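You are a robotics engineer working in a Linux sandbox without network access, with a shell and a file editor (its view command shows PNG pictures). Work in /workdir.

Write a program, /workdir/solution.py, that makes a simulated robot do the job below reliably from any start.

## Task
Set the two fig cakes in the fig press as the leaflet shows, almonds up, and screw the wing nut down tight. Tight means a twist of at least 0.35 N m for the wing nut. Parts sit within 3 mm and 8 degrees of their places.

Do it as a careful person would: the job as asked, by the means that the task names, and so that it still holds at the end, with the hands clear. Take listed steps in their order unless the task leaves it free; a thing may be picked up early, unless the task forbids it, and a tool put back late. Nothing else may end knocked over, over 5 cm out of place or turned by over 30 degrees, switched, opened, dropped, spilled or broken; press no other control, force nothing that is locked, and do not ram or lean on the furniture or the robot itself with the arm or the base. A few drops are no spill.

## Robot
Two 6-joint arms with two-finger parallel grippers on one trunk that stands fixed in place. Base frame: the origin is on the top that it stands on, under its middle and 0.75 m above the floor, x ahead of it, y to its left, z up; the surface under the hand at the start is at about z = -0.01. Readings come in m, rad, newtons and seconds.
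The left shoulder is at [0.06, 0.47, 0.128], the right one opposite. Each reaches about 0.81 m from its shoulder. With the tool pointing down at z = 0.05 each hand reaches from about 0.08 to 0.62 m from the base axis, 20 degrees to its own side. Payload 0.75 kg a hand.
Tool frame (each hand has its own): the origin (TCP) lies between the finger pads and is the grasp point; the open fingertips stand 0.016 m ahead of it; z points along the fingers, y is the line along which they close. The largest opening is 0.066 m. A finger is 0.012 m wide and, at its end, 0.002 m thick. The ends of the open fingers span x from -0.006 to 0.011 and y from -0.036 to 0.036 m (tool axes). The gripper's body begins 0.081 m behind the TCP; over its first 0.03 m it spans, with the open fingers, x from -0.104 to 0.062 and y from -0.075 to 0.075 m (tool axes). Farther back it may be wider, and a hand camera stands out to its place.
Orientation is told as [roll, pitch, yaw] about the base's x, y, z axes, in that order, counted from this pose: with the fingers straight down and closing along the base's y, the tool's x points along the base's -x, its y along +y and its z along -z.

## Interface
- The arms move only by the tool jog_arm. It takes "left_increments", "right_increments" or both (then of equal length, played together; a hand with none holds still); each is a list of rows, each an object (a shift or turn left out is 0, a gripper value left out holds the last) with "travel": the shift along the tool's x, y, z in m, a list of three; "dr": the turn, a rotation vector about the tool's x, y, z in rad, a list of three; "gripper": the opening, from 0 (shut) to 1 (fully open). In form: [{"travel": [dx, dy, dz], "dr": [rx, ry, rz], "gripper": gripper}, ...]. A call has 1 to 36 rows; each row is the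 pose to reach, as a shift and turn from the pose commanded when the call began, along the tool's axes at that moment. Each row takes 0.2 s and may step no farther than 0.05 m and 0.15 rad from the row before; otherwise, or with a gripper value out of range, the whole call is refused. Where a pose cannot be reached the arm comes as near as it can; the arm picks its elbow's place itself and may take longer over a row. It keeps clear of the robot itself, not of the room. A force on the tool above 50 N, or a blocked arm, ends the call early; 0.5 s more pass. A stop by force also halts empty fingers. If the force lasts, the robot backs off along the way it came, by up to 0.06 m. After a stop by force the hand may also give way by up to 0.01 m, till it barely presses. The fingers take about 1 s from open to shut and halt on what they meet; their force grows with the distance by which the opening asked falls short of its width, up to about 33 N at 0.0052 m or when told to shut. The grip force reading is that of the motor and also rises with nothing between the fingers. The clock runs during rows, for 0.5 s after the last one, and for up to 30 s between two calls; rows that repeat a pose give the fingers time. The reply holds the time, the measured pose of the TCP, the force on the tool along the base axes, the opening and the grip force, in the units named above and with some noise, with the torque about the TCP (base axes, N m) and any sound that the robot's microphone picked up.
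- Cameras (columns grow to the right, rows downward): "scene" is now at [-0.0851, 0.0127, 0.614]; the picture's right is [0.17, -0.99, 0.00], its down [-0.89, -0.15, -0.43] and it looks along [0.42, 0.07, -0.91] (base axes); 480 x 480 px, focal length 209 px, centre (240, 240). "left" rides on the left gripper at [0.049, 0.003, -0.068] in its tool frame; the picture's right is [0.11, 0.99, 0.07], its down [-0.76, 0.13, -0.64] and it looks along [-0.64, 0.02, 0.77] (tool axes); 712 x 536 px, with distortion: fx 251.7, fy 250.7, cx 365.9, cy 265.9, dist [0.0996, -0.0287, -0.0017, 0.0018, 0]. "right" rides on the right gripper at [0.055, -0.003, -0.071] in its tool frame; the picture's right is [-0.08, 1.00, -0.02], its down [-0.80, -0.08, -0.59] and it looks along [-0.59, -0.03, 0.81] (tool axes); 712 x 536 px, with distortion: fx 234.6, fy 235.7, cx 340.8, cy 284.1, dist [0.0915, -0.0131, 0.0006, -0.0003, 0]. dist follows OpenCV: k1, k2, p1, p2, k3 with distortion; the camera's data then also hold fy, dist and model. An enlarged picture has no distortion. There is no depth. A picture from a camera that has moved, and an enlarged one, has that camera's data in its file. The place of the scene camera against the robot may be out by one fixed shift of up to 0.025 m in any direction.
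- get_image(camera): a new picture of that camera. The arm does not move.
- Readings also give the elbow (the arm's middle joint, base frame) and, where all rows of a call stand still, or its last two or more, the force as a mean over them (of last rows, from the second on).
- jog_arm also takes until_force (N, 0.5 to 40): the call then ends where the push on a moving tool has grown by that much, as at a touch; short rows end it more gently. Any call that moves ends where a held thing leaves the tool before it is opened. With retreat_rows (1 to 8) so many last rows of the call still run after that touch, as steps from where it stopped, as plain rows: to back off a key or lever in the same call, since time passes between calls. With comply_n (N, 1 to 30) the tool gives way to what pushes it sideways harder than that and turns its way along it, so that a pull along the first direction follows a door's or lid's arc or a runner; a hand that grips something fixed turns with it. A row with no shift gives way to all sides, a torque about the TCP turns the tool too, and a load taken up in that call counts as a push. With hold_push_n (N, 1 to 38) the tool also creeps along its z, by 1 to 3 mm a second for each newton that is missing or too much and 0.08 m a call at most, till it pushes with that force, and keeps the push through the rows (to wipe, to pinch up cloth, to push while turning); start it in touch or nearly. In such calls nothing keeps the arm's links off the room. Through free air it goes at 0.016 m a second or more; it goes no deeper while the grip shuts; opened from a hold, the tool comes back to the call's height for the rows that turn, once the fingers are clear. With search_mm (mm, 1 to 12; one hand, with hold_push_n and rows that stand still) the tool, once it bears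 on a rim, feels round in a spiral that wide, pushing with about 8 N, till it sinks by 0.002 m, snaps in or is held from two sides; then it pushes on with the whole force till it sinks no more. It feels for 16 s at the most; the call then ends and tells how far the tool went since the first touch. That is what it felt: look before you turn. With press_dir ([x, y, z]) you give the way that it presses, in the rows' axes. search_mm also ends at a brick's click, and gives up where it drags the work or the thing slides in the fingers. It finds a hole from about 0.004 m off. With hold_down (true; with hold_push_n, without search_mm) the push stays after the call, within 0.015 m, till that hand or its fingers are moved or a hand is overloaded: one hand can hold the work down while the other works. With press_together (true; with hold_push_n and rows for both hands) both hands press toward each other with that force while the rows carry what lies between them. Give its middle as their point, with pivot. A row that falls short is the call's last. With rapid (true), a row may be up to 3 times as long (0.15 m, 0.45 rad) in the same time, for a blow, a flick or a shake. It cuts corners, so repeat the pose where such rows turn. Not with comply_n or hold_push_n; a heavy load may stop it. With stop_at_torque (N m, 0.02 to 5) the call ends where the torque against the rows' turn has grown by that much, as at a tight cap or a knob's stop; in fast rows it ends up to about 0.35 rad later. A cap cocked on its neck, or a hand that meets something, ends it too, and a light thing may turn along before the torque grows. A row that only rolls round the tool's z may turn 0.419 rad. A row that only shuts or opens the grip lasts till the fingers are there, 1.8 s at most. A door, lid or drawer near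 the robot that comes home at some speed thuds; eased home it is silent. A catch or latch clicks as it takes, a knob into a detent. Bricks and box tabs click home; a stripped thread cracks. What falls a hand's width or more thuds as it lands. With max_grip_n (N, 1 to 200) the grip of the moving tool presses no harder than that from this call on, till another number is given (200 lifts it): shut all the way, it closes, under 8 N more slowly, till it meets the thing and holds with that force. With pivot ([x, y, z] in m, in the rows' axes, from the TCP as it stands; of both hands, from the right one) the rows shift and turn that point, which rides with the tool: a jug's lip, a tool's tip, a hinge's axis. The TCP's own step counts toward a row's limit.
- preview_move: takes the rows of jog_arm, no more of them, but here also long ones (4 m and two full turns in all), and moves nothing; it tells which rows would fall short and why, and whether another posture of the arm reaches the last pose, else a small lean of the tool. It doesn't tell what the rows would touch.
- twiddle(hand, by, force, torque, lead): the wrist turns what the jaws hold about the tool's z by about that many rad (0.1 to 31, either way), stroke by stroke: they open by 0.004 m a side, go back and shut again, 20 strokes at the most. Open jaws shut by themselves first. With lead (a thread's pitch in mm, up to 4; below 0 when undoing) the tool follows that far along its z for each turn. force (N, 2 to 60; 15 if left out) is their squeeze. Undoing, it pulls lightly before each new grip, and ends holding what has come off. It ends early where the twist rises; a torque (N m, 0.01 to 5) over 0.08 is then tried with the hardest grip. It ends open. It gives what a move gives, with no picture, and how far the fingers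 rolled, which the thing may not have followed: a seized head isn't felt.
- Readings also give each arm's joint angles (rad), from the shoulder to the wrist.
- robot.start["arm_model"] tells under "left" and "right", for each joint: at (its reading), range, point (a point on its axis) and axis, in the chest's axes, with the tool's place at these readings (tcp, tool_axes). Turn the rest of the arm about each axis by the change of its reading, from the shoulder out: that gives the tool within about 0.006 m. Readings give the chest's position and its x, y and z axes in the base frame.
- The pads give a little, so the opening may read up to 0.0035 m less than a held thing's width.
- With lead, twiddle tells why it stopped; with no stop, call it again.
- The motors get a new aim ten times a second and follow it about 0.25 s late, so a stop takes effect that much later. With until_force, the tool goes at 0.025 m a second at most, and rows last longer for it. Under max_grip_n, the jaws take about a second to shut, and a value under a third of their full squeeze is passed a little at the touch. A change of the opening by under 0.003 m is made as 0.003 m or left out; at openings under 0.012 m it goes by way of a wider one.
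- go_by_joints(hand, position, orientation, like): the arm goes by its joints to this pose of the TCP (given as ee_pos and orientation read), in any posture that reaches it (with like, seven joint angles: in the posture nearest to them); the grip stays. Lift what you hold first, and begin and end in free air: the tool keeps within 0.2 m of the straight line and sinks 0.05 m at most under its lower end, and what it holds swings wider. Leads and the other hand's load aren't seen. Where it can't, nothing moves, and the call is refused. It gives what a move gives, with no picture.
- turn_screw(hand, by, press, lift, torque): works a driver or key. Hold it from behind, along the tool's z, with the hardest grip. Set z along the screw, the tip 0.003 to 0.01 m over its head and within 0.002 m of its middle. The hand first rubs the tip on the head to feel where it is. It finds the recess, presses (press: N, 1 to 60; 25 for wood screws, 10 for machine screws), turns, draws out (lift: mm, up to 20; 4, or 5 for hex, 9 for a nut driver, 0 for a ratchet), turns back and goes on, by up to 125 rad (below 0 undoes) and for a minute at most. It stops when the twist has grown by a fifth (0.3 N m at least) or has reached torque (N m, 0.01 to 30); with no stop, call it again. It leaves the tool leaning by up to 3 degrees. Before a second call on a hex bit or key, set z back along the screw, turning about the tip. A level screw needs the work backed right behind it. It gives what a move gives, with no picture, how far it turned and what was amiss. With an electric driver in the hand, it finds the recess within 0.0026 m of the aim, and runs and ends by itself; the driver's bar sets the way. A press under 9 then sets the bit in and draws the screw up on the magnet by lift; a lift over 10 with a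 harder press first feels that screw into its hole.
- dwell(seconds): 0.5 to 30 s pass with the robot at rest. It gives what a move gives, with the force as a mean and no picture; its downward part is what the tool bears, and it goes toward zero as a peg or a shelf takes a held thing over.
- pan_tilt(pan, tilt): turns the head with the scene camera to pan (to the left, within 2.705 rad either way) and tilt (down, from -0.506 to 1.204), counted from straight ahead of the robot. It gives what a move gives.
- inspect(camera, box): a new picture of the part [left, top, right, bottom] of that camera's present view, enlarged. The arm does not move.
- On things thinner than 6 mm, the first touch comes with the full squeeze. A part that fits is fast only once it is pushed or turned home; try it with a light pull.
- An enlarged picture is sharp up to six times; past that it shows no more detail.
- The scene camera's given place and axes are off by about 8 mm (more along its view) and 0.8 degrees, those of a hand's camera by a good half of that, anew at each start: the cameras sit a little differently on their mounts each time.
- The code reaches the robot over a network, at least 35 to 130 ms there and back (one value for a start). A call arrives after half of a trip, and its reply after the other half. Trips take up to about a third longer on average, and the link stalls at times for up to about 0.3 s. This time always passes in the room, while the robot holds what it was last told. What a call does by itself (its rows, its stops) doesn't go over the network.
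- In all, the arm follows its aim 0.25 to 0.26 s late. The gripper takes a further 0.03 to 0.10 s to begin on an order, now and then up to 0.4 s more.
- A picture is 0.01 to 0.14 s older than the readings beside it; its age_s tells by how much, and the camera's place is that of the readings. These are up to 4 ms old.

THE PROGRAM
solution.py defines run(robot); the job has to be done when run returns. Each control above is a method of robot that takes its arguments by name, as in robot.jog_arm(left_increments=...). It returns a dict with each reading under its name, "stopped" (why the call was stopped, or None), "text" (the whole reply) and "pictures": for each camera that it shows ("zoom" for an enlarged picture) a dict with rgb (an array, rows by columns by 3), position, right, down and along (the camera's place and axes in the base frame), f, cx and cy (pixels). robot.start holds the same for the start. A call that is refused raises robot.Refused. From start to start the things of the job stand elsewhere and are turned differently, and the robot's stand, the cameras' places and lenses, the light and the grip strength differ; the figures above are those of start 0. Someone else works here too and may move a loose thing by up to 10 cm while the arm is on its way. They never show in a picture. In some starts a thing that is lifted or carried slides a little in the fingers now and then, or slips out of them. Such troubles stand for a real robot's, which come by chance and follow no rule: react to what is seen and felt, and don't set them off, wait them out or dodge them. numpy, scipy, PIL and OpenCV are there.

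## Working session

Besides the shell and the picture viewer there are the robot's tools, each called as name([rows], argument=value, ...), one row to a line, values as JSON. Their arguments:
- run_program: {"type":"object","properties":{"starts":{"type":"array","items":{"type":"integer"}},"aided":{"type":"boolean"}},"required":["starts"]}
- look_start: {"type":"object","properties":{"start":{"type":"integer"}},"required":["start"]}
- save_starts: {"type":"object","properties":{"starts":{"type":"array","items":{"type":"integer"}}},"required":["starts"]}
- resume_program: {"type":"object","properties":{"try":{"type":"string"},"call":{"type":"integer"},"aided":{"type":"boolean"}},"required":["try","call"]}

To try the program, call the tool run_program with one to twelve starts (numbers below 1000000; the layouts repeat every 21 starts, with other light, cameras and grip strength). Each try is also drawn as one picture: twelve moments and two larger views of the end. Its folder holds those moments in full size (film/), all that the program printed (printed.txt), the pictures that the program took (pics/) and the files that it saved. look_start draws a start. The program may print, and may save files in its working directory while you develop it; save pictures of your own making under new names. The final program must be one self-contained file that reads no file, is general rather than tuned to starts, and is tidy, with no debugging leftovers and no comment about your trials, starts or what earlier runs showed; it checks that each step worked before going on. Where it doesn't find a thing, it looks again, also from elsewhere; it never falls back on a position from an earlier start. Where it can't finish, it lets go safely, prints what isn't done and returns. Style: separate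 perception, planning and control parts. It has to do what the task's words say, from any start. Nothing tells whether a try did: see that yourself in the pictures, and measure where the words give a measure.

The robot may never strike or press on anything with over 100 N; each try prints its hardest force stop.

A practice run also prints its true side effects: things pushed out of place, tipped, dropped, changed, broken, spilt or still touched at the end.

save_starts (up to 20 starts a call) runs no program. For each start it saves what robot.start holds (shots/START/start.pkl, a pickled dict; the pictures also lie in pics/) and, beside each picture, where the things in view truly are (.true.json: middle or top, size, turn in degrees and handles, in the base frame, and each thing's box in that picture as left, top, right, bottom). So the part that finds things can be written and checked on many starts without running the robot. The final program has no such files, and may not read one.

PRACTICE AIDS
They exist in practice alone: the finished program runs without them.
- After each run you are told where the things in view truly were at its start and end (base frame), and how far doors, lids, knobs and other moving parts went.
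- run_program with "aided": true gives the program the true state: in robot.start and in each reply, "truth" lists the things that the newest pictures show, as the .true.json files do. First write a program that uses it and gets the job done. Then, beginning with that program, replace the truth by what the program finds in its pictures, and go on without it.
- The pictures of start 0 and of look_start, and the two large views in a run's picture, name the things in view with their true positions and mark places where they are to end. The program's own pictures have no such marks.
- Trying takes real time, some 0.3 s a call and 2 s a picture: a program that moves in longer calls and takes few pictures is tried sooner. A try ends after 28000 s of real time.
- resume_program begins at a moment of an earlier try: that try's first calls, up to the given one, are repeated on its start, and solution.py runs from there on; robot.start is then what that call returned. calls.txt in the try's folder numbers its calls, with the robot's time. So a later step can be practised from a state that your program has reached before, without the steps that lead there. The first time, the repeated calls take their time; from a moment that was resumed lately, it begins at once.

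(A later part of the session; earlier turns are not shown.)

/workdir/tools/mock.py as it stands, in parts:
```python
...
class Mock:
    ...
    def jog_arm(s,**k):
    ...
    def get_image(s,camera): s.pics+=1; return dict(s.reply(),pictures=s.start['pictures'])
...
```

View /workdir/start0/pics/000_scene.png

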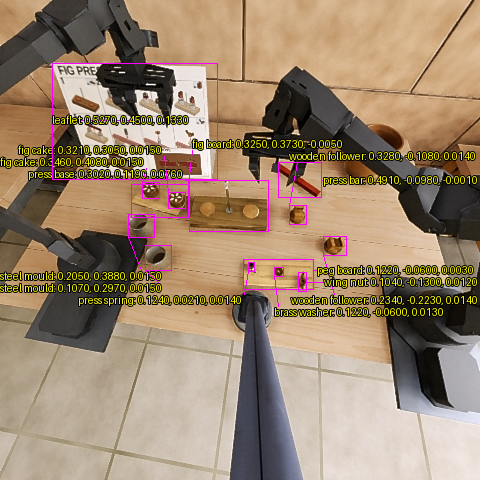

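```bash
cd /workdir && ls runs/019_start8 | head -30; grep -n '!!' runs/019_start8/out.txt | cut -c1-250; sed -n '1085,1095p' runs/019_start8/calls.txt | cut -c1-400; grep -h '!!' runs/01[2-8]_*/out.txt | cut -c6-200 | sort | uniq -c | sort -rn | head -30
```

```text
calls.txt
ck_screw.pkl
f001.jpg
f002.jpg
f003.jpg
f004.jpg
f005.jpg
f006.jpg
f007.jpg
f008.jpg
f009.jpg
f010.jpg
f011.jpg
f012.jpg
f013.jpg
f014.jpg
f015.jpg
f016.jpg
f017.jpg
f018.jpg
f019.jpg
f020.jpg
f021.jpg
f022.jpg
f023.jpg
f024.jpg
f025.jpg
f026.jpg
film
film.png
65:1012    !! jog_arm {'stopped': 'stopped in row 10 (left hand): the torque grew by the amount asked; the commanded pose is now the measured one'}
1085 1267.7 s jog_arm
1086 1268.4 s jog_arm
1087 1268.5 s get_image
1088 1269.8 s jog_arm
1089 1270.6 s jog_arm
1090 1271.3 s jog_arm
1091 1272.1 s jog_arm
1092 1272.8 s jog_arm
1093 1273.5 s jog_arm
1094 1274.3 s jog_arm
1095 1275.0 s jog_arm
      1  !! jog_arm {'stopped': 'stopped in row 25 (left hand): the torque grew by the amount asked; the commanded pose is now the measured one'}
      1    !! jog_arm {'stopped': 'stopped in row 2 (right hand): the held thing left the tool; the commanded pose is now the measured one'}
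```

```bash
cd /workdir && for r in 016 017 018; do echo == $r; grep -n "TRUTH\|Tz\| T \[" runs/${r}_start8/out.txt | tail -32 | cut -c1-210; done
```

```text
== 016
1: 875  begin tool [215.3  66.5 172.3] miss [ 0.3 -0.1 -0.6] q6 27 lag -0.0 F [ 0.1 -0.1  3.8] T [0.26, 0.03, -0.01] w 17.6
2: 876  TRUTH [('base', [0.217, 0.069, 0.072], -95.0, 0, [-0.007, 0.152]), ('sher', [0.217, 0.069, 0.132], 57.0, 0, [0.129, 0.134]), (' nut', [0.216, 0.069, 0.166], 84.0, 2, [0.153, 0.18])]
4: 877  down tool [215.3  66.6 170.9] miss [ 0.3 -0.1 -0.2] q6 27 lag -0.1 F [-0.4 -1.3  2.9] T [0.26, 0.06, 0.04] w 17.6
5: 878  down tool [216.6  66.8 170.7] miss [-1.  -0.3 -1. ] q6 27 lag -0.2 F [ 0.8 -1.   2.5] T [0.23, 0.15, -0.02] w 17.6
6: 879  down tool [217.1  67.  169.7] miss [-1.5 -0.5 -1. ] q6 27 lag -0.1 F [ 0.4 -0.6  3.1] T [0.24, 0.04, -0.01] w 17.6
7: 880  down tool [215.9  67.1 168. ] miss [-0.3 -0.6 -0.3] q6 27 lag 0.1 F [ 1.  -1.5  3.8] T [0.23, 0.04, -0.01] w 17.6
8: 881  down tool [215.8  66.4 167. ] miss [-0.2  0.1 -0.3] q6 27 lag 0.1 F [-0.3  0.5  2.5] T [0.26, 0.09, -0.03] w 17.6
9: 882  down tool [216.1  66.6 165.4] miss [-0.5 -0.1  0.3] q6 27 lag 0.1 F [ 0.6 -0.8  3.9] T [0.25, 0.02, -0.02] w 17.6
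10: 883  down tool [216.1  66.6 165.2] miss [-0.5 -0.1 -0.5] q6 27 lag 0.1 F [ 1.2 -1.5  3.8] T [0.23, 0.07, -0.03] w 17.6
11: 884  down tool [215.7  66.5 164.4] miss [-0.1 -0.  -0.7] q6 27 lag -0.1 F [-0.7  2.6  2. ] T [-0.15, -0.17, 0.0] w 17.6
12: 885  down tool [215.8  66.5 163.3] miss [-0.2 -0.  -0.6] q6 27 lag -0.1 F [ 1.3 -1.1  3.3] T [0.26, 0.03, 0.01] w 17.6
13: 886  down tool [215.8  66.5 163. ] miss [-0.2 -0.  -1.3] q6 27 lag -0.1 F [ 0.4 -0.2  3.7] T [0.25, 0.07, -0.02] w 17.6
14: 887  down tool [215.6  66.6 161.5] miss [ 0.  -0.1 -0.8] q6 27 lag -0.0 F [ 0.4 -1.4  3.9] T [0.22, 0.03, -0.03] w 17.6
15: 888  down tool [215.9  66.7 159.9] miss [-0.3 -0.2 -0.2] q6 27 lag -0.1 F [-0.2  2.5  1.8] T [0.24, 0.07, -0.02] w 17.6
16: 889  down tool [215.7  66.7 159.2] miss [-0.1 -0.2 -0.5] q6 27 lag -0.0 F [-0.2 -0.2  3. ] T [0.32, 0.08, 0.0] w 17.6
17: 890  down tool [215.7  66.7 159.2] miss [-0.1 -0.2 -1.5] q6 27 lag 0.0 F [ 1.5 -3.2 12.1] T [0.43, 0.1, 0.0] w 17.6
18: 891  TRUTH [('base', [0.217, 0.068, 0.072], -95.0, 0, [-0.007, 0.152]), ('sher', [0.217, 0.068, 0.132], 57.0, 0, [0.129, 0.134]), (' nut', [0.217, 0.068, 0.153], 84.0, 0, [0.141, 0.165])]
19: 892  turn tool [214.4  66.9 158.9] miss [-0.4  0.1 -1.3] q6 57 lag 0.3 F [-2.1  6.7  0.7] T [-0.12, -0.22, 0.04] w 17.6
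20: 893  turn tool [213.3  67.8 158.9] miss [-0.5  0.4 -1.2] q6 87 lag 0.2 F [-1.   5.8 -0.3] T [-0.16, -0.19, 0.07] w 17.6
21: 894  turn tool [213.   68.9 158.7] miss [-0.6  1.  -1. ] q6 116 lag 0.5 F [-2.1  7.9 -2.4] T [-0.26, -0.06, 0.04] w 17.5
22: 895  turn tool [213.4  70.4 158.7] miss [-0.5  1.2 -1. ] q6 146 lag 0.5 F [ 2.2 -2.   1.7] T [-0.18, -0.09, 0.07] w 17.5
44: 896  TRUTH [('base', [0.217, 0.068, 0.072], -95.0, 0, [-0.007, 0.152]), ('sher', [0.217, 0.068, 0.132], 57.0, 0, [0.129, 0.134]), (' nut', [0.217, 0.068, 0.153], -35.0, 0, [0.14, 0.165])]
45: 897  up tool [213.4  70.4 158.7] miss [-0.5  1.2  0.5] q6 146 lag 0.3 F [ 1.4  0.4 -3.4] T [-0.08, -0.08, 0.03] w 17.5
46: 898  up tool [213.2  70.7 158.7] miss [-0.3  0.9  2. ] q6 146 lag 0.3 F [ 1.  -0.1 -6.3] T [-0.33, -0.19, 0.03] w 17.5
47: 899  up tool [212.5  71.9 158.8] miss [ 0.4 -0.3  3.4] q6 146 lag 0.2 F [ 1.5 -0.3 -8.9] T [-0.31, 0.01, 0.04] w 17.5
48: 900  up tool [211.6  73.1 159. ] miss [ 1.3 -1.5  4.7] q6 146 lag 0.1 F [ -0.9   4.1 -14. ] T [-0.28, -0.06, -0.01] w 17.5
49: 901  up tool [211.2  73.5 159. ] miss [ 1.7 -1.9  6.1] q6 146 lag 0.2 F [ -0.4   3.6 -14.7] T [-0.25, -0.01, 0.01] w 17.5
50: 902  TRUTH [('base', [0.215, 0.071, 0.072], -95.0, 0, [-0.007, 0.152]), ('sher', [0.215, 0.071, 0.132], 57.0, 0, [0.129, 0.134]), (' nut', [0.215, 0.071, 0.153], -36.0, 0, [0.14, 0.165])]
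== 017
15: 924  stroke 3 tool [215.7  67.2 157.1] miss [-0.1 -0.8  0.4] q6 27 lag 0.2 F [-3.6  8.2 -1.4] T [-0.18, -0.24, 0.03] w 17.5
18: 936  TRUTH [('base', [0.217, 0.069, 0.072], 36.0, 0, [-0.007, 0.152]), ('sher', [0.217, 0.069, 0.132], -173.0, 0, [0.129, 0.134]), (' nut', [0.217, 0.069, 0.151], -129.0, 0, [0.138, 0.163])]
19: 937  stroke 4 tool [215.6  67.  156.9] miss [ 0.  -0.6 -0.4] q6 27 lag 0.2 F [-5.3 11.5  0.8] T [-0.19, -0.24, 0.06] w 17.5
22: 949  stroke 5 tool [215.3  66.6 155.8] miss [ 0.3 -0.2  0.5] q6 27 lag 0.4 F [-3.2  8.7 -2.6] T [-0.2, -0.25, 0.05] w 17.5
25: 961  stroke 6 tool [215.2  66.9 154.2] miss [ 0.4 -0.5  1. ] q6 27 lag 0.4 F [-4.2  9.2 -2.5] T [-0.17, -0.21, 0.07] w 17.6
28: 976  TRUTH [('base', [0.216, 0.07, 0.072], 36.0, 0, [-0.007, 0.152]), ('sher', [0.217, 0.07, 0.132], -173.0, 0, [0.129, 0.134]), (' nut', [0.216, 0.07, 0.149], 50.0, 0, [0.137, 0.161])]
29: 977  stroke 7 tool [215.9  67.3 153.3] miss [-0.3 -0.9  0.3] q6 27 lag 0.7 F [-4.9 10.3 -0.6] T [-0.13, 0.04, 0.06] w 17.8
32: 991  stroke 8 tool [215.8  66.8 153.1] miss [-0.2 -0.4 -0.4] q6 27 lag 0.5 F [-5.  10.   0.9] T [-0.2, -0.3, 0.03] w 17.6
35:1005  stroke 9 tool [216.2  67.1 153.2] miss [-0.6 -0.7 -0.7] q6 27 lag 0.5 F [-2.4  6.8  0.5] T [-0.12, -0.28, 0.04] w 17.5
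38:1017  TRUTH [('base', [0.217, 0.069, 0.072], 36.0, 0, [-0.007, 0.152]), ('sher', [0.218, 0.069, 0.132], -174.0, 0, [0.129, 0.134]), (' nut', [0.217, 0.069, 0.147], -130.0, 0, [0.135, 0.159])]
39:1018  stroke 10 tool [216.   67.1 152.7] miss [-0.4 -0.7 -0.1] q6 27 lag 0.4 F [-4.1  9.7 -0.5] T [-0.13, -0.27, 0.03] w 17.5
43:1030  stroke 11 tool [216.   67.  152.1] miss [0. 0. 0.] q6 23 lag 0.0 F [-0.8  5.5 -0.6] T [-0.24, -0.05, -0.08] w 17.6
44:1031  TRUTH [('base', [0.217, 0.07, 0.072], 35.0, 0, [-0.007, 0.152]), ('sher', [0.216, 0.07, 0.131], -167.0, 0, [0.129, 0.134]), (' nut', [0.217, 0.07, 0.146], -124.0, 0, [0.134, 0.158])]
46:1033  tight tool [215.9  66.9 152.2] miss [-0.1  0.1 -0.1] q6 25 lag 2.6 F [-0.4 -1.1 -2.2] T [0.16, -0.03, 0.28] w 17.8
47:1034  tight tool [215.2  67.4 152.3] miss [ 0.3 -0.4 -0.2] q6 32 lag 0.9 F [ -4.6  10.9 -12.5] T [-0.26, -0.09, 0.03] w 17.8
48:1035  tight tool [215.3  67.1 152.5] miss [-0.  -0.1 -0.4] q6 36 lag 2.2 F [-4.4  7.1 -6. ] T [0.2, -0.01, 0.27] w 17.8
49:1036  TRUTH [('base', [0.217, 0.07, 0.072], 30.0, 0, [-0.007, 0.152]), ('sher', [0.216, 0.071, 0.131], -173.0, 0, [0.129, 0.134]), (' nut', [0.217, 0.07, 0.146], -131.0, 0, [0.134, 0.158])]
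50:1037  tight tool [216.   67.5 152.6] miss [-0.9 -0.4 -0.5] q6 41 lag 2.2 F [-3.4  8.5 -9.4] T [-0.22, -0.02, 0.2] w 17.8
51:1038  tight tool [215.9  67.4 152.7] miss [-1.1 -0.2 -0.6] q6 46 lag 1.6 F [ -4.3   9.4 -10.7] T [-0.29, -0.1, 0.12] w 17.8
52:1039  tight tool [215.7  67.4 152.8] miss [-1.1 -0.1 -0.7] q6 51 lag 1.7 F [ -4.6   9.  -11. ] T [-0.25, -0.08, 0.15] w 17.8
53:1040  TRUTH [('base', [0.218, 0.07, 0.072], 17.0, 0, [-0.007, 0.152]), ('sher', [0.218, 0.07, 0.131], 174.0, 0, [0.129, 0.134]), (' nut', [0.218, 0.07, 0.146], -145.0, 0, [0.134, 0.158])]
54:1041  tight tool [215.4  67.5 153.1] miss [-1.  -0.1 -1. ] q6 56 lag 2.2 F [-3.7  9.2 -9.8] T [-0.22, -0.15, 0.15] w 17.8
55:1042  tight tool [215.1  67.6 153.5] miss [-0.9 -0.1 -1.4] q6 61 lag 1.8 F [ -4.1   9.4 -10.7] T [-0.22, -0.15, 0.15] w 17.8
56:1043  tight tool [214.9  67.8 154.1] miss [-0.9 -0.1 -2.1] q6 66 lag 1.7 F [-5.2 10.4 -6. ] T [-0.16, -0.11, 0.11] w 17.6
57:1044  TRUTH [('base', [0.219, 0.07, 0.072], 15.0, 0, [-0.007, 0.152]), ('sher', [0.218, 0.07, 0.131], 173.0, 0, [0.129, 0.134]), (' nut', [0.219, 0.07, 0.146], -146.0, 0, [0.134, 0.158])]
58:1045  tight tool [214.4  67.6 154.3] miss [-0.6  0.2 -2.3] q6 71 lag 1.5 F [-3.9 11.1 -8.1] T [-0.17, -0.13, 0.07] w 17.3
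59:1046  tight tool [214.   67.3 154.5] miss [-0.4  0.7 -2.5] q6 76 lag 1.9 F [-4.2  7.6 -5.6] T [-0.2, -0.17, 0.13] w 17.1
60:1047  tight tool [213.8  67.6 155.1] miss [-0.3  0.6 -3. ] q6 81 lag 2.3 F [-3.4  5.6 -2.1] T [0.08, 0.02, 0.26] w 17.1
61:1048  TRUTH [('base', [0.219, 0.069, 0.072], 15.0, 0, [-0.007, 0.152]), ('sher', [0.218, 0.07, 0.131], 173.0, 0, [0.129, 0.134]), (' nut', [0.219, 0.069, 0.146], -146.0, 0, [0.134, 0.158])]
62:1049  tight tool [213.2  67.6 155.2] miss [ 0.2  0.8 -3.1] q6 86 lag 2.4 F [-3.2  5.5 -7. ] T [-0.21, -0.08, 0.21] w 17.3
63:1050  tight tool [213.4  68.3 155.3] miss [-0.2  0.3 -3.2] q6 91 lag 1.8 F [-4.3  7.1 -4.3] T [-0.24, -0.05, 0.2] w 17.5
64:1051  TRUTH [('base', [0.219, 0.069, 0.072], 15.0, 0, [-0.007, 0.152]), ('sher', [0.219, 0.069, 0.131], 172.0, 0, [0.129, 0.134]), (' nut', [0.219, 0.069, 0.146], -147.0, 0, [0.134, 0.158])]
== 018
```

```bash
cd /workdir && cat > solution.py <<'EOF'
import numpy as np
def run(robot):
    f = open('out.txt', 'w')
    for k in range(14):
        r = robot.jog_arm(left_increments=[{"dr": [0, 0, np.radians(1.5)]}])
        print(k, r['left_wrist_torque'], r['left_force'], r['left_joint angles'][-1], [key for key in r if not key.startswith(('left', 'right'))], file=f)
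        print(r['text'], file=f)
EOF
cat runs/019_start8/printed.txt | tail -20 | cut -c1-300; ls runs/019_start8 | tail
```

```text
1160   rise ->  | 159:0.8/-2.5/-3 159:0.2/-1.0/-2 158:0.3/-1.0/-4 157:1.1/-2.1/-3 157:0.6/-1.8/-0 157:0.5/-1.6/-2 157:1.4/1.4/-3 157:0.6/-0.2/-2 157:0.0/-0.2/-2
1161  TRUTH [('base', [0.224, 0.058, 0.072], -107.0, 0, [-0.007, 0.152]), ('sher', [0.225, 0.058, 0.131], 47.0, 0, [0.129, 0.134]), (' nut', [0.224, 0.058, 0.14
1161  end t=505 cpu=5

f025.jpg
f026.jpg
film
film.png
fits.pkl
out.txt
pics
printed.txt
solution.py
start.pkl
```

resume_program(try="019_start8", call=1087, aided=true)

```text
start 8: the program ran to its end; ended at 1279 s after 14 calls; force stops 0; side effects: fig nut is still touched; picture: runs/020_start8/film.png
truly, at the start (base frame, m): press base middle [0.217, 0.069, 0.072], turned -95.0 degrees; steel mould middle [0.101, 0.306, 0.016], turned -55.0 degrees; fig cake middle [0.164, -0.14, 0.016], turned 153.0 degrees; wooden follower middle [0.173, 0.332, 0.015], turned -91.0 degrees; steel mould middle [0.313, -0.149, 0.016], turned -77.0 degrees; fig cake middle [0.164, -0.231, 0.016], turned 48.0 degrees; wooden follower middle [0.3, -0.24, 0.015], turned -49.0 degrees; press bar middle [0.391, -0.117, 0.002], turned -102.0 degrees; press spring middle [0.319, 0.421, 0.015], turned 88.0 degrees; brass washer middle [0.325, 0.346, 0.014], turned 85.0 degrees; wing nut middle [0.355, 0.281, 0.013], turned 94.0 degrees; leaflet middle [0.517, 0.387, 0.129], turned -100.0 degrees; peg board middle [0.325, 0.346, 0.005], turned -81.0 degrees; fig board middle [0.153, -0.185, -0.002], turned -87.0 degrees
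truly, at the end (base frame, m): press base middle [0.222, 0.059, 0.072], turned -96.0 degrees; steel mould middle [0.229, 0.124, 0.042], turned 104.0 degrees; wooden follower middle [0.23, 0.124, 0.074], turned -96.0 degrees; steel mould middle [0.216, -0.007, 0.042], turned -172.0 degrees; wooden follower middle [0.216, -0.007, 0.073], turned -96.0 degrees; press bar middle [0.223, 0.06, 0.092], turned -96.0 degrees; press spring middle [0.222, 0.059, 0.115], turned 144.0 degrees; brass washer middle [0.222, 0.059, 0.131], turned 58.0 degrees; wing nut middle [0.222, 0.059, 0.146], turned 95.0 degrees; fig board middle [0.153, -0.185, -0.002], turned -87.0 degrees; peg board middle [0.325, 0.346, 0.005], turned -81.0 degrees; leaflet middle [0.517, 0.387, 0.129], turned -100.0 degrees
```

```bash
cd /workdir && head -30 runs/020_start8/out.txt | cut -c1-330; echo ...; grep -v "^left_\|^right_\|^chest\|^head\|^clock" runs/020_start8/out.txt | cut -c1-120
```

```text
0 [0.01, 0.88, 0.68] [-1.9, 0.1, 16.6] -0.548 ['stopped', 'text', 'clock', 'chest position', 'chest axes', 'head pan, tilt', 'truth', 'pictures']
clock: 1269.2
left_ee_pos: [0.2199, 0.0532, 0.1516]
left_orientation: [0.037, -0.054, -1.756]
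left_force: [-1.9, 0.1, 16.6]
left_wrist_torque: [0.01, 0.88, 0.68]
left_grip_width: 0.018
left_finger_force: 26.9
left_joint angles: [1.206, 0.271, 0.0, 1.468, -0.003, 1.339, -0.548]
left_elbow: [0.1091, 0.3409, 0.4009]
right_ee_pos: [0.2374, -0.4722, 0.3327]
right_orientation: [-0.021, 0.007, 0.002]
right_force: [0.1, -0.4, -0.8]
right_wrist_torque: [0.05, -0.11, 0.06]
right_grip_width: 0.0655
right_finger_force: 0.1
right_joint angles: [0.01, -0.524, 0.0, 1.702, -0.023, 1.97, 0.0]
right_elbow: [-0.038, -0.4709, 0.418]
left joints allow a turn about the tool's z of: [2.443, -3.665]
chest position: [-0.0, -0.0001, 0.1281]
chest axes: [[1.0, 0.0, 0.0001], [0.0, 1.0, 0.0], [-0.0001, 0.0, 1.0]]
head pan, tilt: [0.182, 1.004]
1 [0.12, 0.86, 0.65] [-1.0, 0.3, 16.0] -0.574 ['stopped', 'text', 'clock', 'chest position', 'chest axes', 'head pan, tilt', 'truth', 'pictures']
clock: 1270.0
left_ee_pos: [0.2199, 0.0532, 0.1516]
left_orientation: [0.038, -0.052, -1.78]
left_force: [-1.0, 0.3, 16.0]
left_wrist_torque: [0.12, 0.86, 0.65]
left_grip_width: 0.018
left_finger_force: 27.3
...
0 [0.01, 0.88, 0.68] [-1.9, 0.1, 16.6] -0.548 ['stopped', 'text', 'clock', 'chest position', 'chest axes', 'head pan, ti
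left joints allow a turn about the tool's z of: [2.443, -3.665]
1 [0.12, 0.86, 0.65] [-1.0, 0.3, 16.0] -0.574 ['stopped', 'text', 'clock', 'chest position', 'chest axes', 'head pan, ti
left joints allow a turn about the tool's z of: [2.269, -3.665]
2 [0.09, 0.88, 0.67] [-1.3, 0.0, 17.8] -0.599 ['stopped', 'text', 'clock', 'chest position', 'chest axes', 'head pan, ti
left joints allow a turn about the tool's z of: [2.269, -3.665]
3 [0.1, 0.92, 0.71] [-1.8, 0.6, 17.1] -0.623 ['stopped', 'text', 'clock', 'chest position', 'chest axes', 'head pan, til
left joints allow a turn about the tool's z of: [2.269, -3.665]
4 [0.39, 0.97, 0.73] [0.7, -4.4, 18.8] -0.642 ['stopped', 'text', 'clock', 'chest position', 'chest axes', 'head pan, ti
left joints allow a turn about the tool's z of: [2.269, -3.665]
5 [0.28, 1.03, 0.75] [-0.8, -0.5, 19.3] -0.668 ['stopped', 'text', 'clock', 'chest position', 'chest axes', 'head pan, t
left joints allow a turn about the tool's z of: [2.269, -3.665]
6 [0.48, 0.71, 0.12] [0.7, -2.6, 19.7] -0.763 ['stopped', 'text', 'clock', 'chest position', 'chest axes', 'head pan, ti
left joints allow a turn about the tool's z of: [2.269, -3.84]
7 [0.04, 0.52, 0.09] [-2.6, 4.0, 16.6] -0.796 ['stopped', 'text', 'clock', 'chest position', 'chest axes', 'head pan, ti
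left joints allow a turn about the tool's z of: [2.094, -3.84]
8 [0.11, 0.56, 0.09] [-1.8, 3.4, 18.9] -0.824 ['stopped', 'text', 'clock', 'chest position', 'chest axes', 'head pan, ti
left joints allow a turn about the tool's z of: [2.094, -3.84]
9 [0.06, 0.53, 0.09] [-2.6, 4.8, 17.3] -0.848 ['stopped', 'text', 'clock', 'chest position', 'chest axes', 'head pan, ti
left joints allow a turn about the tool's z of: [2.094, -3.84]
10 [0.12, 0.51, 0.12] [-2.4, 3.2, 17.6] -0.871 ['stopped', 'text', 'clock', 'chest position', 'chest axes', 'head pan, t
left joints allow a turn about the tool's z of: [2.094, -3.84]
11 [0.26, 0.65, 0.19] [-2.8, 3.1, 17.5] -0.892 ['stopped', 'text', 'clock', 'chest position', 'chest axes', 'head pan, t
left joints allow a turn about the tool's z of: [2.094, -3.84]
12 [0.6, 0.6, 0.41] [-2.2, 2.8, 17.2] -0.892 ['stopped', 'text', 'clock', 'chest position', 'chest axes', 'head pan, til
left joints allow a turn about the tool's z of: [2.094, -4.014]
13 [0.59, 0.66, 0.6] [-1.6, 0.8, 16.8] -0.895 ['stopped', 'text', 'clock', 'chest position', 'chest axes', 'head pan, ti
left joints allow a turn about the tool's z of: [2.094, -4.014]
```

```bash
cd /workdir && cat > solution.py <<'EOF'
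import numpy as np
def run(robot):
    f = open('out.txt', 'w')
    def show(tag, r):
        T = r['truth']
        T = T if isinstance(T, list) else sum((v if isinstance(v, list) else v.get('things', []) for v in T.values() if isinstance(v, (list, dict))), [])
        extra = [l for l in r['text'].split('\n') if not l.startswith(('left', 'right', 'chest', 'head', 'clock'))]
        print(tag, 'T', r['left_wrist_torque'][2], 'Fz', r['left_force'][2], 'q %.1f' % -np.degrees(r['left_joint angles'][-1]), 'z', r['left_ee_pos'][2], 'w', r['left_grip_width'], {t['name'][-4:]: t['yaw'] for t in T if t['name'] in ('wing nut', 'press base', 'brass washer', 'press spring')}, extra, file=f)
    r = robot.get_image(camera='left'); show('start', r)
    print([t for t in (r['truth'] if isinstance(r['truth'], list) else []) if 'nut' in t['name']], file=f)
    for k in range(30):
        show(k, robot.jog_arm(left_increments=[{"dr": [0, 0, np.radians(-2.5)]}]))
EOF
```

```text
(no output)
```

resume_program(try="019_start8", call=1087, aided=true)

```text
start 8: the program crashed; ended at 1269 s after 1 calls; force stops 0; side effects: fig nut is still touched; picture: runs/021_start8/film.png
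truly, at the start (base frame, m): press base middle [0.217, 0.069, 0.072], turned -95.0 degrees; steel mould middle [0.101, 0.306, 0.016], turned -55.0 degrees; fig cake middle [0.164, -0.14, 0.016], turned 153.0 degrees; wooden follower middle [0.173, 0.332, 0.015], turned -91.0 degrees; steel mould middle [0.313, -0.149, 0.016], turned -77.0 degrees; fig cake middle [0.164, -0.231, 0.016], turned 48.0 degrees; wooden follower middle [0.3, -0.24, 0.015], turned -49.0 degrees; press bar middle [0.391, -0.117, 0.002], turned -102.0 degrees; press spring middle [0.319, 0.421, 0.015], turned 88.0 degrees; brass washer middle [0.325, 0.346, 0.014], turned 85.0 degrees; wing nut middle [0.355, 0.281, 0.013], turned 94.0 degrees; leaflet middle [0.517, 0.387, 0.129], turned -100.0 degrees; peg board middle [0.325, 0.346, 0.005], turned -81.0 degrees; fig board middle [0.153, -0.185, -0.002], turned -87.0 degrees
truly, at the end (base frame, m): press base middle [0.222, 0.059, 0.072], turned -96.0 degrees; steel mould middle [0.229, 0.125, 0.042], turned 104.0 degrees; wooden follower middle [0.229, 0.125, 0.074], turned -96.0 degrees; steel mould middle [0.216, -0.007, 0.042], turned -172.0 degrees; wooden follower middle [0.216, -0.007, 0.073], turned -96.0 degrees; press bar middle [0.222, 0.06, 0.092], turned -96.0 degrees; press spring middle [0.222, 0.059, 0.115], turned 144.0 degrees; brass washer middle [0.222, 0.06, 0.131], turned 58.0 degrees; wing nut middle [0.222, 0.059, 0.146], turned 117.0 degrees; fig board middle [0.153, -0.185, -0.002], turned -87.0 degrees; peg board middle [0.325, 0.346, 0.005], turned -81.0 degrees; leaflet middle [0.517, 0.387, 0.129], turned -100.0 degrees
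Traceback (most recent call last):
  File "solution.py", line 9, in run
    r = robot.get_image(camera='left'); show('start', r)
                                        ~~~~^^^^^^^^^^^^
  File "solution.py", line 8, in show
    print(tag, 'T', r['left_wrist_torque'][2], 'Fz', r['left_force'][2], 'q %.1f' % -np.degrees(r['left_joint angles'][-1]), 'z', r['left_ee_pos'][2], 'w', r['left_grip_width'], {t['name'][-4:]: t['yaw'] for t in T if t['name'] in ('wing nut', 'press base', 'brass washer', 'press spring')}, extra, file=f)
                    ~^^^^^^^^^^^^^^^^^^^^^
KeyError: 'left_wrist_torque'
```

resume_program(try="019_start8", call=1145, aided=true)

```text
start 8: the program crashed; ended at 1312 s after 1 calls; force stops 0; side effects: fig nut is still touched; picture: runs/022_start8/film.png
truly, at the start (base frame, m): press base middle [0.217, 0.069, 0.072], turned -95.0 degrees; steel mould middle [0.101, 0.306, 0.016], turned -55.0 degrees; fig cake middle [0.164, -0.14, 0.016], turned 153.0 degrees; wooden follower middle [0.173, 0.332, 0.015], turned -91.0 degrees; steel mould middle [0.313, -0.149, 0.016], turned -77.0 degrees; fig cake middle [0.164, -0.231, 0.016], turned 48.0 degrees; wooden follower middle [0.3, -0.24, 0.015], turned -49.0 degrees; press bar middle [0.391, -0.117, 0.002], turned -102.0 degrees; press spring middle [0.319, 0.421, 0.015], turned 88.0 degrees; brass washer middle [0.325, 0.346, 0.014], turned 85.0 degrees; wing nut middle [0.355, 0.281, 0.013], turned 94.0 degrees; leaflet middle [0.517, 0.387, 0.129], turned -100.0 degrees; peg board middle [0.325, 0.346, 0.005], turned -81.0 degrees; fig board middle [0.153, -0.185, -0.002], turned -87.0 degrees
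truly, at the end (base frame, m): press base middle [0.223, 0.058, 0.072], turned -96.0 degrees; steel mould middle [0.231, 0.123, 0.042], turned 104.0 degrees; wooden follower middle [0.231, 0.123, 0.073], turned -96.0 degrees; steel mould middle [0.216, -0.008, 0.042], turned -173.0 degrees; wooden follower middle [0.216, -0.008, 0.073], turned -96.0 degrees; press bar middle [0.223, 0.058, 0.092], turned -96.0 degrees; press spring middle [0.223, 0.058, 0.115], turned 143.0 degrees; brass washer middle [0.223, 0.058, 0.131], turned 57.0 degrees; wing nut middle [0.223, 0.058, 0.146], turned 7.0 degrees; fig board middle [0.153, -0.185, -0.002], turned -87.0 degrees; peg board middle [0.325, 0.346, 0.005], turned -81.0 degrees; leaflet middle [0.517, 0.387, 0.129], turned -100.0 degrees
Traceback (most recent call last):
  File "solution.py", line 9, in run
    r = robot.get_image(camera='left'); show('start', r)
                                        ~~~~^^^^^^^^^^^^
  File "solution.py", line 8, in show
    print(tag, 'T', r['left_wrist_torque'][2], 'Fz', r['left_force'][2], 'q %.1f' % -np.degrees(r['left_joint angles'][-1]), 'z', r['left_ee_pos'][2], 'w', r['left_grip_width'], {t['name'][-4:]: t['yaw'] for t in T if t['name'] in ('wing nut', 'press base', 'brass washer', 'press spring')}, extra, file=f)
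                    ~^^^^^^^^^^^^^^^^^^^^^
KeyError: 'left_wrist_torque'
```

```bash
cd /workdir && sed -i "s/r = robot.get_image(camera='left'); show('start', r)/robot.get_image(camera='left'); r = robot.dwell(seconds=0.5); show('start', r)/" solution.py && python3 -m py_compile solution.py
```

```text
(no output)
```

resume_program(try="019_start8", call=1087, aided=true)

```text
start 8: the program ran to its end; ended at 1292 s after 32 calls; force stops 0; side effects: fig nut is still touched; fig nut was turned back after it was tightened; picture: runs/023_start8/film.png
truly, at the start (base frame, m): press base middle [0.217, 0.069, 0.072], turned -95.0 degrees; steel mould middle [0.101, 0.306, 0.016], turned -55.0 degrees; fig cake middle [0.164, -0.14, 0.016], turned 153.0 degrees; wooden follower middle [0.173, 0.332, 0.015], turned -91.0 degrees; steel mould middle [0.313, -0.149, 0.016], turned -77.0 degrees; fig cake middle [0.164, -0.231, 0.016], turned 48.0 degrees; wooden follower middle [0.3, -0.24, 0.015], turned -49.0 degrees; press bar middle [0.391, -0.117, 0.002], turned -102.0 degrees; press spring middle [0.319, 0.421, 0.015], turned 88.0 degrees; brass washer middle [0.325, 0.346, 0.014], turned 85.0 degrees; wing nut middle [0.355, 0.281, 0.013], turned 94.0 degrees; leaflet middle [0.517, 0.387, 0.129], turned -100.0 degrees; peg board middle [0.325, 0.346, 0.005], turned -81.0 degrees; fig board middle [0.153, -0.185, -0.002], turned -87.0 degrees
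truly, at the end (base frame, m): press base middle [0.222, 0.059, 0.072], turned -96.0 degrees; steel mould middle [0.229, 0.124, 0.042], turned 104.0 degrees; wooden follower middle [0.229, 0.124, 0.074], turned -96.0 degrees; steel mould middle [0.216, -0.007, 0.042], turned -172.0 degrees; wooden follower middle [0.216, -0.007, 0.073], turned -96.0 degrees; press bar middle [0.222, 0.059, 0.092], turned -96.0 degrees; press spring middle [0.221, 0.059, 0.115], turned 144.0 degrees; brass washer middle [0.222, 0.059, 0.132], turned 59.0 degrees; wing nut middle [0.222, 0.059, 0.146], turned 177.0 degrees; fig board middle [0.153, -0.185, -0.002], turned -87.0 degrees; peg board middle [0.325, 0.346, 0.005], turned -81.0 degrees; leaflet middle [0.517, 0.387, 0.129], turned -100.0 degrees
```

resume_program(try="019_start8", call=1145, aided=true)

```text
start 8: the program ran to its end; ended at 1336 s after 32 calls; force stops 0; side effects: fig nut is still touched; picture: runs/024_start8/film.png
truly, at the start (base frame, m): press base middle [0.217, 0.069, 0.072], turned -95.0 degrees; steel mould middle [0.101, 0.306, 0.016], turned -55.0 degrees; fig cake middle [0.164, -0.14, 0.016], turned 153.0 degrees; wooden follower middle [0.173, 0.332, 0.015], turned -91.0 degrees; steel mould middle [0.313, -0.149, 0.016], turned -77.0 degrees; fig cake middle [0.164, -0.231, 0.016], turned 48.0 degrees; wooden follower middle [0.3, -0.24, 0.015], turned -49.0 degrees; press bar middle [0.391, -0.117, 0.002], turned -102.0 degrees; press spring middle [0.319, 0.421, 0.015], turned 88.0 degrees; brass washer middle [0.325, 0.346, 0.014], turned 85.0 degrees; wing nut middle [0.355, 0.281, 0.013], turned 94.0 degrees; leaflet middle [0.517, 0.387, 0.129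], turned -100.0 degrees; peg board middle [0.325, 0.346, 0.005], turned -81.0 degrees; fig board middle [0.153, -0.185, -0.002], turned -87.0 degrees
truly, at the end (base frame, m): press base middle [0.218, 0.055, 0.072], turned -94.0 degrees; steel mould middle [0.222, 0.121, 0.042], turned 106.0 degrees; wooden follower middle [0.223, 0.12, 0.073], turned -94.0 degrees; steel mould middle [0.214, -0.012, 0.042], turned -170.0 degrees; wooden follower middle [0.214, -0.011, 0.073], turned -94.0 degrees; press bar middle [0.218, 0.055, 0.092], turned -94.0 degrees; press spring middle [0.218, 0.055, 0.115], turned 146.0 degrees; brass washer middle [0.218, 0.055, 0.131], turned 60.0 degrees; wing nut middle [0.218, 0.055, 0.146], turned 10.0 degrees; fig board middle [0.153, -0.185, -0.002], turned -87.0 degrees; peg board middle [0.325, 0.346, 0.005], turned -81.0 degrees; leaflet middle [0.517, 0.387, 0.129], turned -100.0 degrees
```

```bash
cd /workdir && cut -c1-420 runs/023_start8/out.txt;  cut -c1-200 runs/024_start8/out.txt
```

```text
start T 0.32 Fz 19.9 q 32.3 z 0.1516 w 0.018 {'base': -96.0, 'ring': 144.0, 'sher': 58.0, ' nut': 115.0} []
[{'name': 'wing nut', 'centre': [0.222, 0.059, 0.146], 'size': [0.051, 0.019, 0.025], 'yaw': 115.0, 'tilt': 0, 'foot_top_z': [0.134, 0.158]}]
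0 T 0.02 Fz 16.2 q 32.0 z 0.1517 w 0.018 {'base': -96.0, 'ring': 144.0, 'sher': 58.0, ' nut': 115.0} []
1 T -0.26 Fz 16.9 q 31.3 z 0.1517 w 0.0178 {'base': -96.0, 'ring': 144.0, 'sher': 58.0, ' nut': 115.0} []
2 T -0.31 Fz 16.9 q 29.1 z 0.1517 w 0.0178 {'base': -96.0, 'ring': 144.0, 'sher': 58.0, ' nut': 117.0} []
3 T -0.37 Fz 19.4 q 27.1 z 0.1517 w 0.0178 {'base': -96.0, 'ring': 144.0, 'sher': 58.0, ' nut': 117.0} []
4 T -0.39 Fz 13.5 q 24.5 z 0.1517 w 0.018 {'base': -96.0, 'ring': 144.0, 'sher': 58.0, ' nut': 117.0} []
5 T -0.38 Fz 14.7 q 22.0 z 0.1517 w 0.018 {'base': -96.0, 'ring': 144.0, 'sher': 58.0, ' nut': 119.0} []
6 T -0.37 Fz 19.4 q 19.4 z 0.1516 w 0.0182 {'base': -96.0, 'ring': 144.0, 'sher': 58.0, ' nut': 119.0} []
7 T -0.09 Fz 13.3 q 15.5 z 0.1517 w 0.0182 {'base': -96.0, 'ring': 144.0, 'sher': 58.0, ' nut': 121.0} []
8 T -0.05 Fz 15.3 q 13.0 z 0.1517 w 0.0182 {'base': -96.0, 'ring': 144.0, 'sher': 58.0, ' nut': 124.0} []
9 T -0.05 Fz 13.6 q 10.3 z 0.1516 w 0.0182 {'base': -96.0, 'ring': 144.0, 'sher': 58.0, ' nut': 127.0} []
10 T -0.08 Fz 13.1 q 7.9 z 0.1516 w 0.0182 {'base': -96.0, 'ring': 144.0, 'sher': 58.0, ' nut': 129.0} []
11 T -0.07 Fz 14.7 q 5.2 z 0.1516 w 0.0182 {'base': -96.0, 'ring': 144.0, 'sher': 58.0, ' nut': 132.0} []
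12 T -0.12 Fz 14.2 q 3.3 z 0.1513 w 0.0182 {'base': -96.0, 'ring': 144.0, 'sher': 58.0, ' nut': 134.0} []
13 T -0.1 Fz 13.7 q 0.5 z 0.1513 w 0.0182 {'base': -96.0, 'ring': 144.0, 'sher': 59.0, ' nut': 137.0} []
14 T -0.07 Fz 14.1 q -1.9 z 0.1513 w 0.0182 {'base': -96.0, 'ring': 144.0, 'sher': 59.0, ' nut': 139.0} []
15 T -0.14 Fz 14.7 q -4.7 z 0.1513 w 0.0182 {'base': -96.0, 'ring': 144.0, 'sher': 59.0, ' nut': 142.0} []
16 T -0.08 Fz 14.5 q -7.0 z 0.1513 w 0.0182 {'base': -96.0, 'ring': 144.0, 'sher': 59.0, ' nut': 144.0} []
17 T -0.06 Fz 14.7 q -9.6 z 0.1513 w 0.0182 {'base': -96.0, 'ring': 144.0, 'sher': 59.0, ' nut': 147.0} []
18 T -0.12 Fz 15.5 q -12.0 z 0.1515 w 0.0182 {'base': -96.0, 'ring': 144.0, 'sher': 59.0, ' nut': 149.0} []
19 T -0.09 Fz 15.8 q -14.8 z 0.1515 w 0.0182 {'base': -96.0, 'ring': 144.0, 'sher': 59.0, ' nut': 152.0} []
20 T -0.12 Fz 16.5 q -17.0 z 0.1515 w 0.0182 {'base': -96.0, 'ring': 144.0, 'sher': 59.0, ' nut': 154.0} []
21 T -0.08 Fz 16.2 q -19.4 z 0.1515 w 0.0182 {'base': -96.0, 'ring': 144.0, 'sher': 59.0, ' nut': 156.0} []
22 T -0.11 Fz 15.2 q -22.1 z 0.1515 w 0.0182 {'base': -96.0, 'ring': 144.0, 'sher': 59.0, ' nut': 159.0} []
23 T -0.08 Fz 17.6 q -24.6 z 0.1516 w 0.0182 {'base': -96.0, 'ring': 144.0, 'sher': 59.0, ' nut': 162.0} []
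24 T -0.02 Fz 17.6 q -27.2 z 0.1515 w 0.0182 {'base': -96.0, 'ring': 144.0, 'sher': 59.0, ' nut': 164.0} []
25 T -0.04 Fz 17.5 q -29.9 z 0.1515 w 0.0182 {'base': -96.0, 'ring': 144.0, 'sher': 59.0, ' nut': 167.0} []
26 T -0.08 Fz 17.0 q -32.3 z 0.1515 w 0.0182 {'base': -96.0, 'ring': 144.0, 'sher': 59.0, ' nut': 169.0} []
27 T -0.07 Fz 19.3 q -34.4 z 0.1516 w 0.0182 {'base': -96.0, 'ring': 144.0, 'sher': 59.0, ' nut': 171.0} []
28 T -0.1 Fz 16.0 q -37.4 z 0.1516 w 0.0182 {'base': -96.0, 'ring': 144.0, 'sher': 59.0, ' nut': 174.0} []
29 T -0.05 Fz 16.6 q -39.8 z 0.1516 w 0.0182 {'base': -96.0, 'ring': 144.0, 'sher': 59.0, ' nut': 177.0} []
start T 1.27 Fz 19.2 q 144.0 z 0.1514 w 0.0184 {'base': -96.0, 'ring': 143.0, 'sher': 57.0, ' nut': 6.0} []
[{'name': 'wing nut', 'centre': [0.223, 0.058, 0.146], 'size': [0.051, 0.019, 0.025], 'yaw': 6.0, 'tilt': 0, 'foot_top_z': [0.133, 0.158]}]
0 T 0.89 Fz 18.1 q 144.2 z 0.1515 w 0.0184 {'base': -96.0, 'ring': 143.0, 'sher': 57.0, ' nut': 6.0} []
1 T 0.6 Fz 17.7 q 144.2 z 0.1516 w 0.0184 {'base': -96.0, 'ring': 143.0, 'sher': 57.0, ' nut': 6.0} []
2 T 0.25 Fz 20.2 q 143.7 z 0.1514 w 0.0182 {'base': -96.0, 'ring': 143.0, 'sher': 57.0, ' nut': 6.0} []
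3 T -0.01 Fz 17.6 q 142.2 z 0.1514 w 0.0178 {'base': -96.0, 'ring': 143.0, 'sher': 57.0, ' nut': 6.0} []
4 T -0.14 Fz 19.3 q 140.4 z 0.1514 w 0.0176 {'base': -96.0, 'ring': 143.0, 'sher': 57.0, ' nut': 6.0} []
5 T -0.26 Fz 18.5 q 138.6 z 0.1513 w 0.0176 {'base': -96.0, 'ring': 143.0, 'sher': 57.0, ' nut': 6.0} []
6 T -0.3 Fz 13.6 q 136.6 z 0.1512 w 0.0176 {'base': -96.0, 'ring': 143.0, 'sher': 57.0, ' nut': 6.0} []
7 T -0.28 Fz 18.1 q 133.7 z 0.1512 w 0.0178 {'base': -96.0, 'ring': 143.0, 'sher': 57.0, ' nut': 6.0} []
8 T -0.32 Fz 17.0 q 131.2 z 0.1512 w 0.0178 {'base': -96.0, 'ring': 143.0, 'sher': 57.0, ' nut': 6.0} []
9 T -0.29 Fz 14.6 q 128.8 z 0.1511 w 0.018 {'base': -96.0, 'ring': 143.0, 'sher': 57.0, ' nut': 6.0} []
10 T -0.27 Fz 13.9 q 126.0 z 0.1511 w 0.0182 {'base': -96.0, 'ring': 143.0, 'sher': 57.0, ' nut': 6.0} []
11 T -0.02 Fz 14.2 q 122.3 z 0.1512 w 0.0178 {'base': -96.0, 'ring': 143.0, 'sher': 57.0, ' nut': 6.0} []
12 T -0.06 Fz 15.3 q 119.7 z 0.1512 w 0.0176 {'base': -96.0, 'ring': 143.0, 'sher': 57.0, ' nut': 6.0} []
13 T -0.07 Fz 16.9 q 117.5 z 0.1513 w 0.0175 {'base': -96.0, 'ring': 143.0, 'sher': 57.0, ' nut': 6.0} []
14 T -0.1 Fz 15.1 q 115.3 z 0.1513 w 0.0173 {'base': -96.0, 'ring': 143.0, 'sher': 57.0, ' nut': 6.0} []
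15 T -0.14 Fz 14.1 q 113.0 z 0.1512 w 0.0173 {'base': -96.0, 'ring': 143.0, 'sher': 57.0, ' nut': 6.0} []
16 T -0.17 Fz 15.2 q 110.5 z 0.1512 w 0.0171 {'base': -96.0, 'ring': 143.0, 'sher': 57.0, ' nut': 6.0} []
17 T -0.23 Fz 14.8 q 108.4 z 0.1512 w 0.0173 {'base': -96.0, 'ring': 143.0, 'sher': 57.0, ' nut': 6.0} []
18 T -0.05 Fz 14.0 q 104.9 z 0.1513 w 0.016 {'base': -96.0, 'ring': 143.0, 'sher': 57.0, ' nut': 6.0} []
19 T -0.06 Fz 17.6 q 101.9 z 0.1512 w 0.0155 {'base': -96.0, 'ring': 143.0, 'sher': 57.0, ' nut': 6.0} []
20 T -0.08 Fz 16.2 q 100.2 z 0.1509 w 0.0148 {'base': -96.0, 'ring': 143.0, 'sher': 57.0, ' nut': 6.0} []
21 T 0.04 Fz 19.2 q 96.9 z 0.1511 w 0.0131 {'base': -96.0, 'ring': 143.0, 'sher': 57.0, ' nut': 6.0} []
22 T 0.02 Fz 15.6 q 94.3 z 0.1511 w 0.0126 {'base': -96.0, 'ring': 143.0, 'sher': 57.0, ' nut': 6.0} []
23 T -0.1 Fz 17.2 q 92.6 z 0.1511 w 0.0124 {'base': -96.0, 'ring': 143.0, 'sher': 57.0, ' nut': 6.0} []
24 T -0.33 Fz 18.1 q 91.6 z 0.1512 w 0.0124 {'base': -96.0, 'ring': 143.0, 'sher': 57.0, ' nut': 6.0} []
25 T -0.59 Fz 15.7 q 90.8 z 0.151 w 0.0122 {'base': -96.0, 'ring': 143.0, 'sher': 57.0, ' nut': 6.0} []
26 T -0.96 Fz 17.1 q 89.9 z 0.151 w 0.0124 {'base': -96.0, 'ring': 143.0, 'sher': 57.0, ' nut': 7.0} []
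27 T -0.64 Fz 16.6 q 85.9 z 0.151 w 0.0126 {'base': -94.0, 'ring': 146.0, 'sher': 60.0, ' nut': 10.0} []
28 T -0.99 Fz 16.9 q 85.4 z 0.151 w 0.0126 {'base': -94.0, 'ring': 146.0, 'sher': 60.0, ' nut': 10.0} []
29 T -1.08 Fz 15.6 q 83.5 z 0.1509 w 0.0131 {'base': -94.0, 'ring': 146.0, 'sher': 60.0, ' nut': 10.0} []
```

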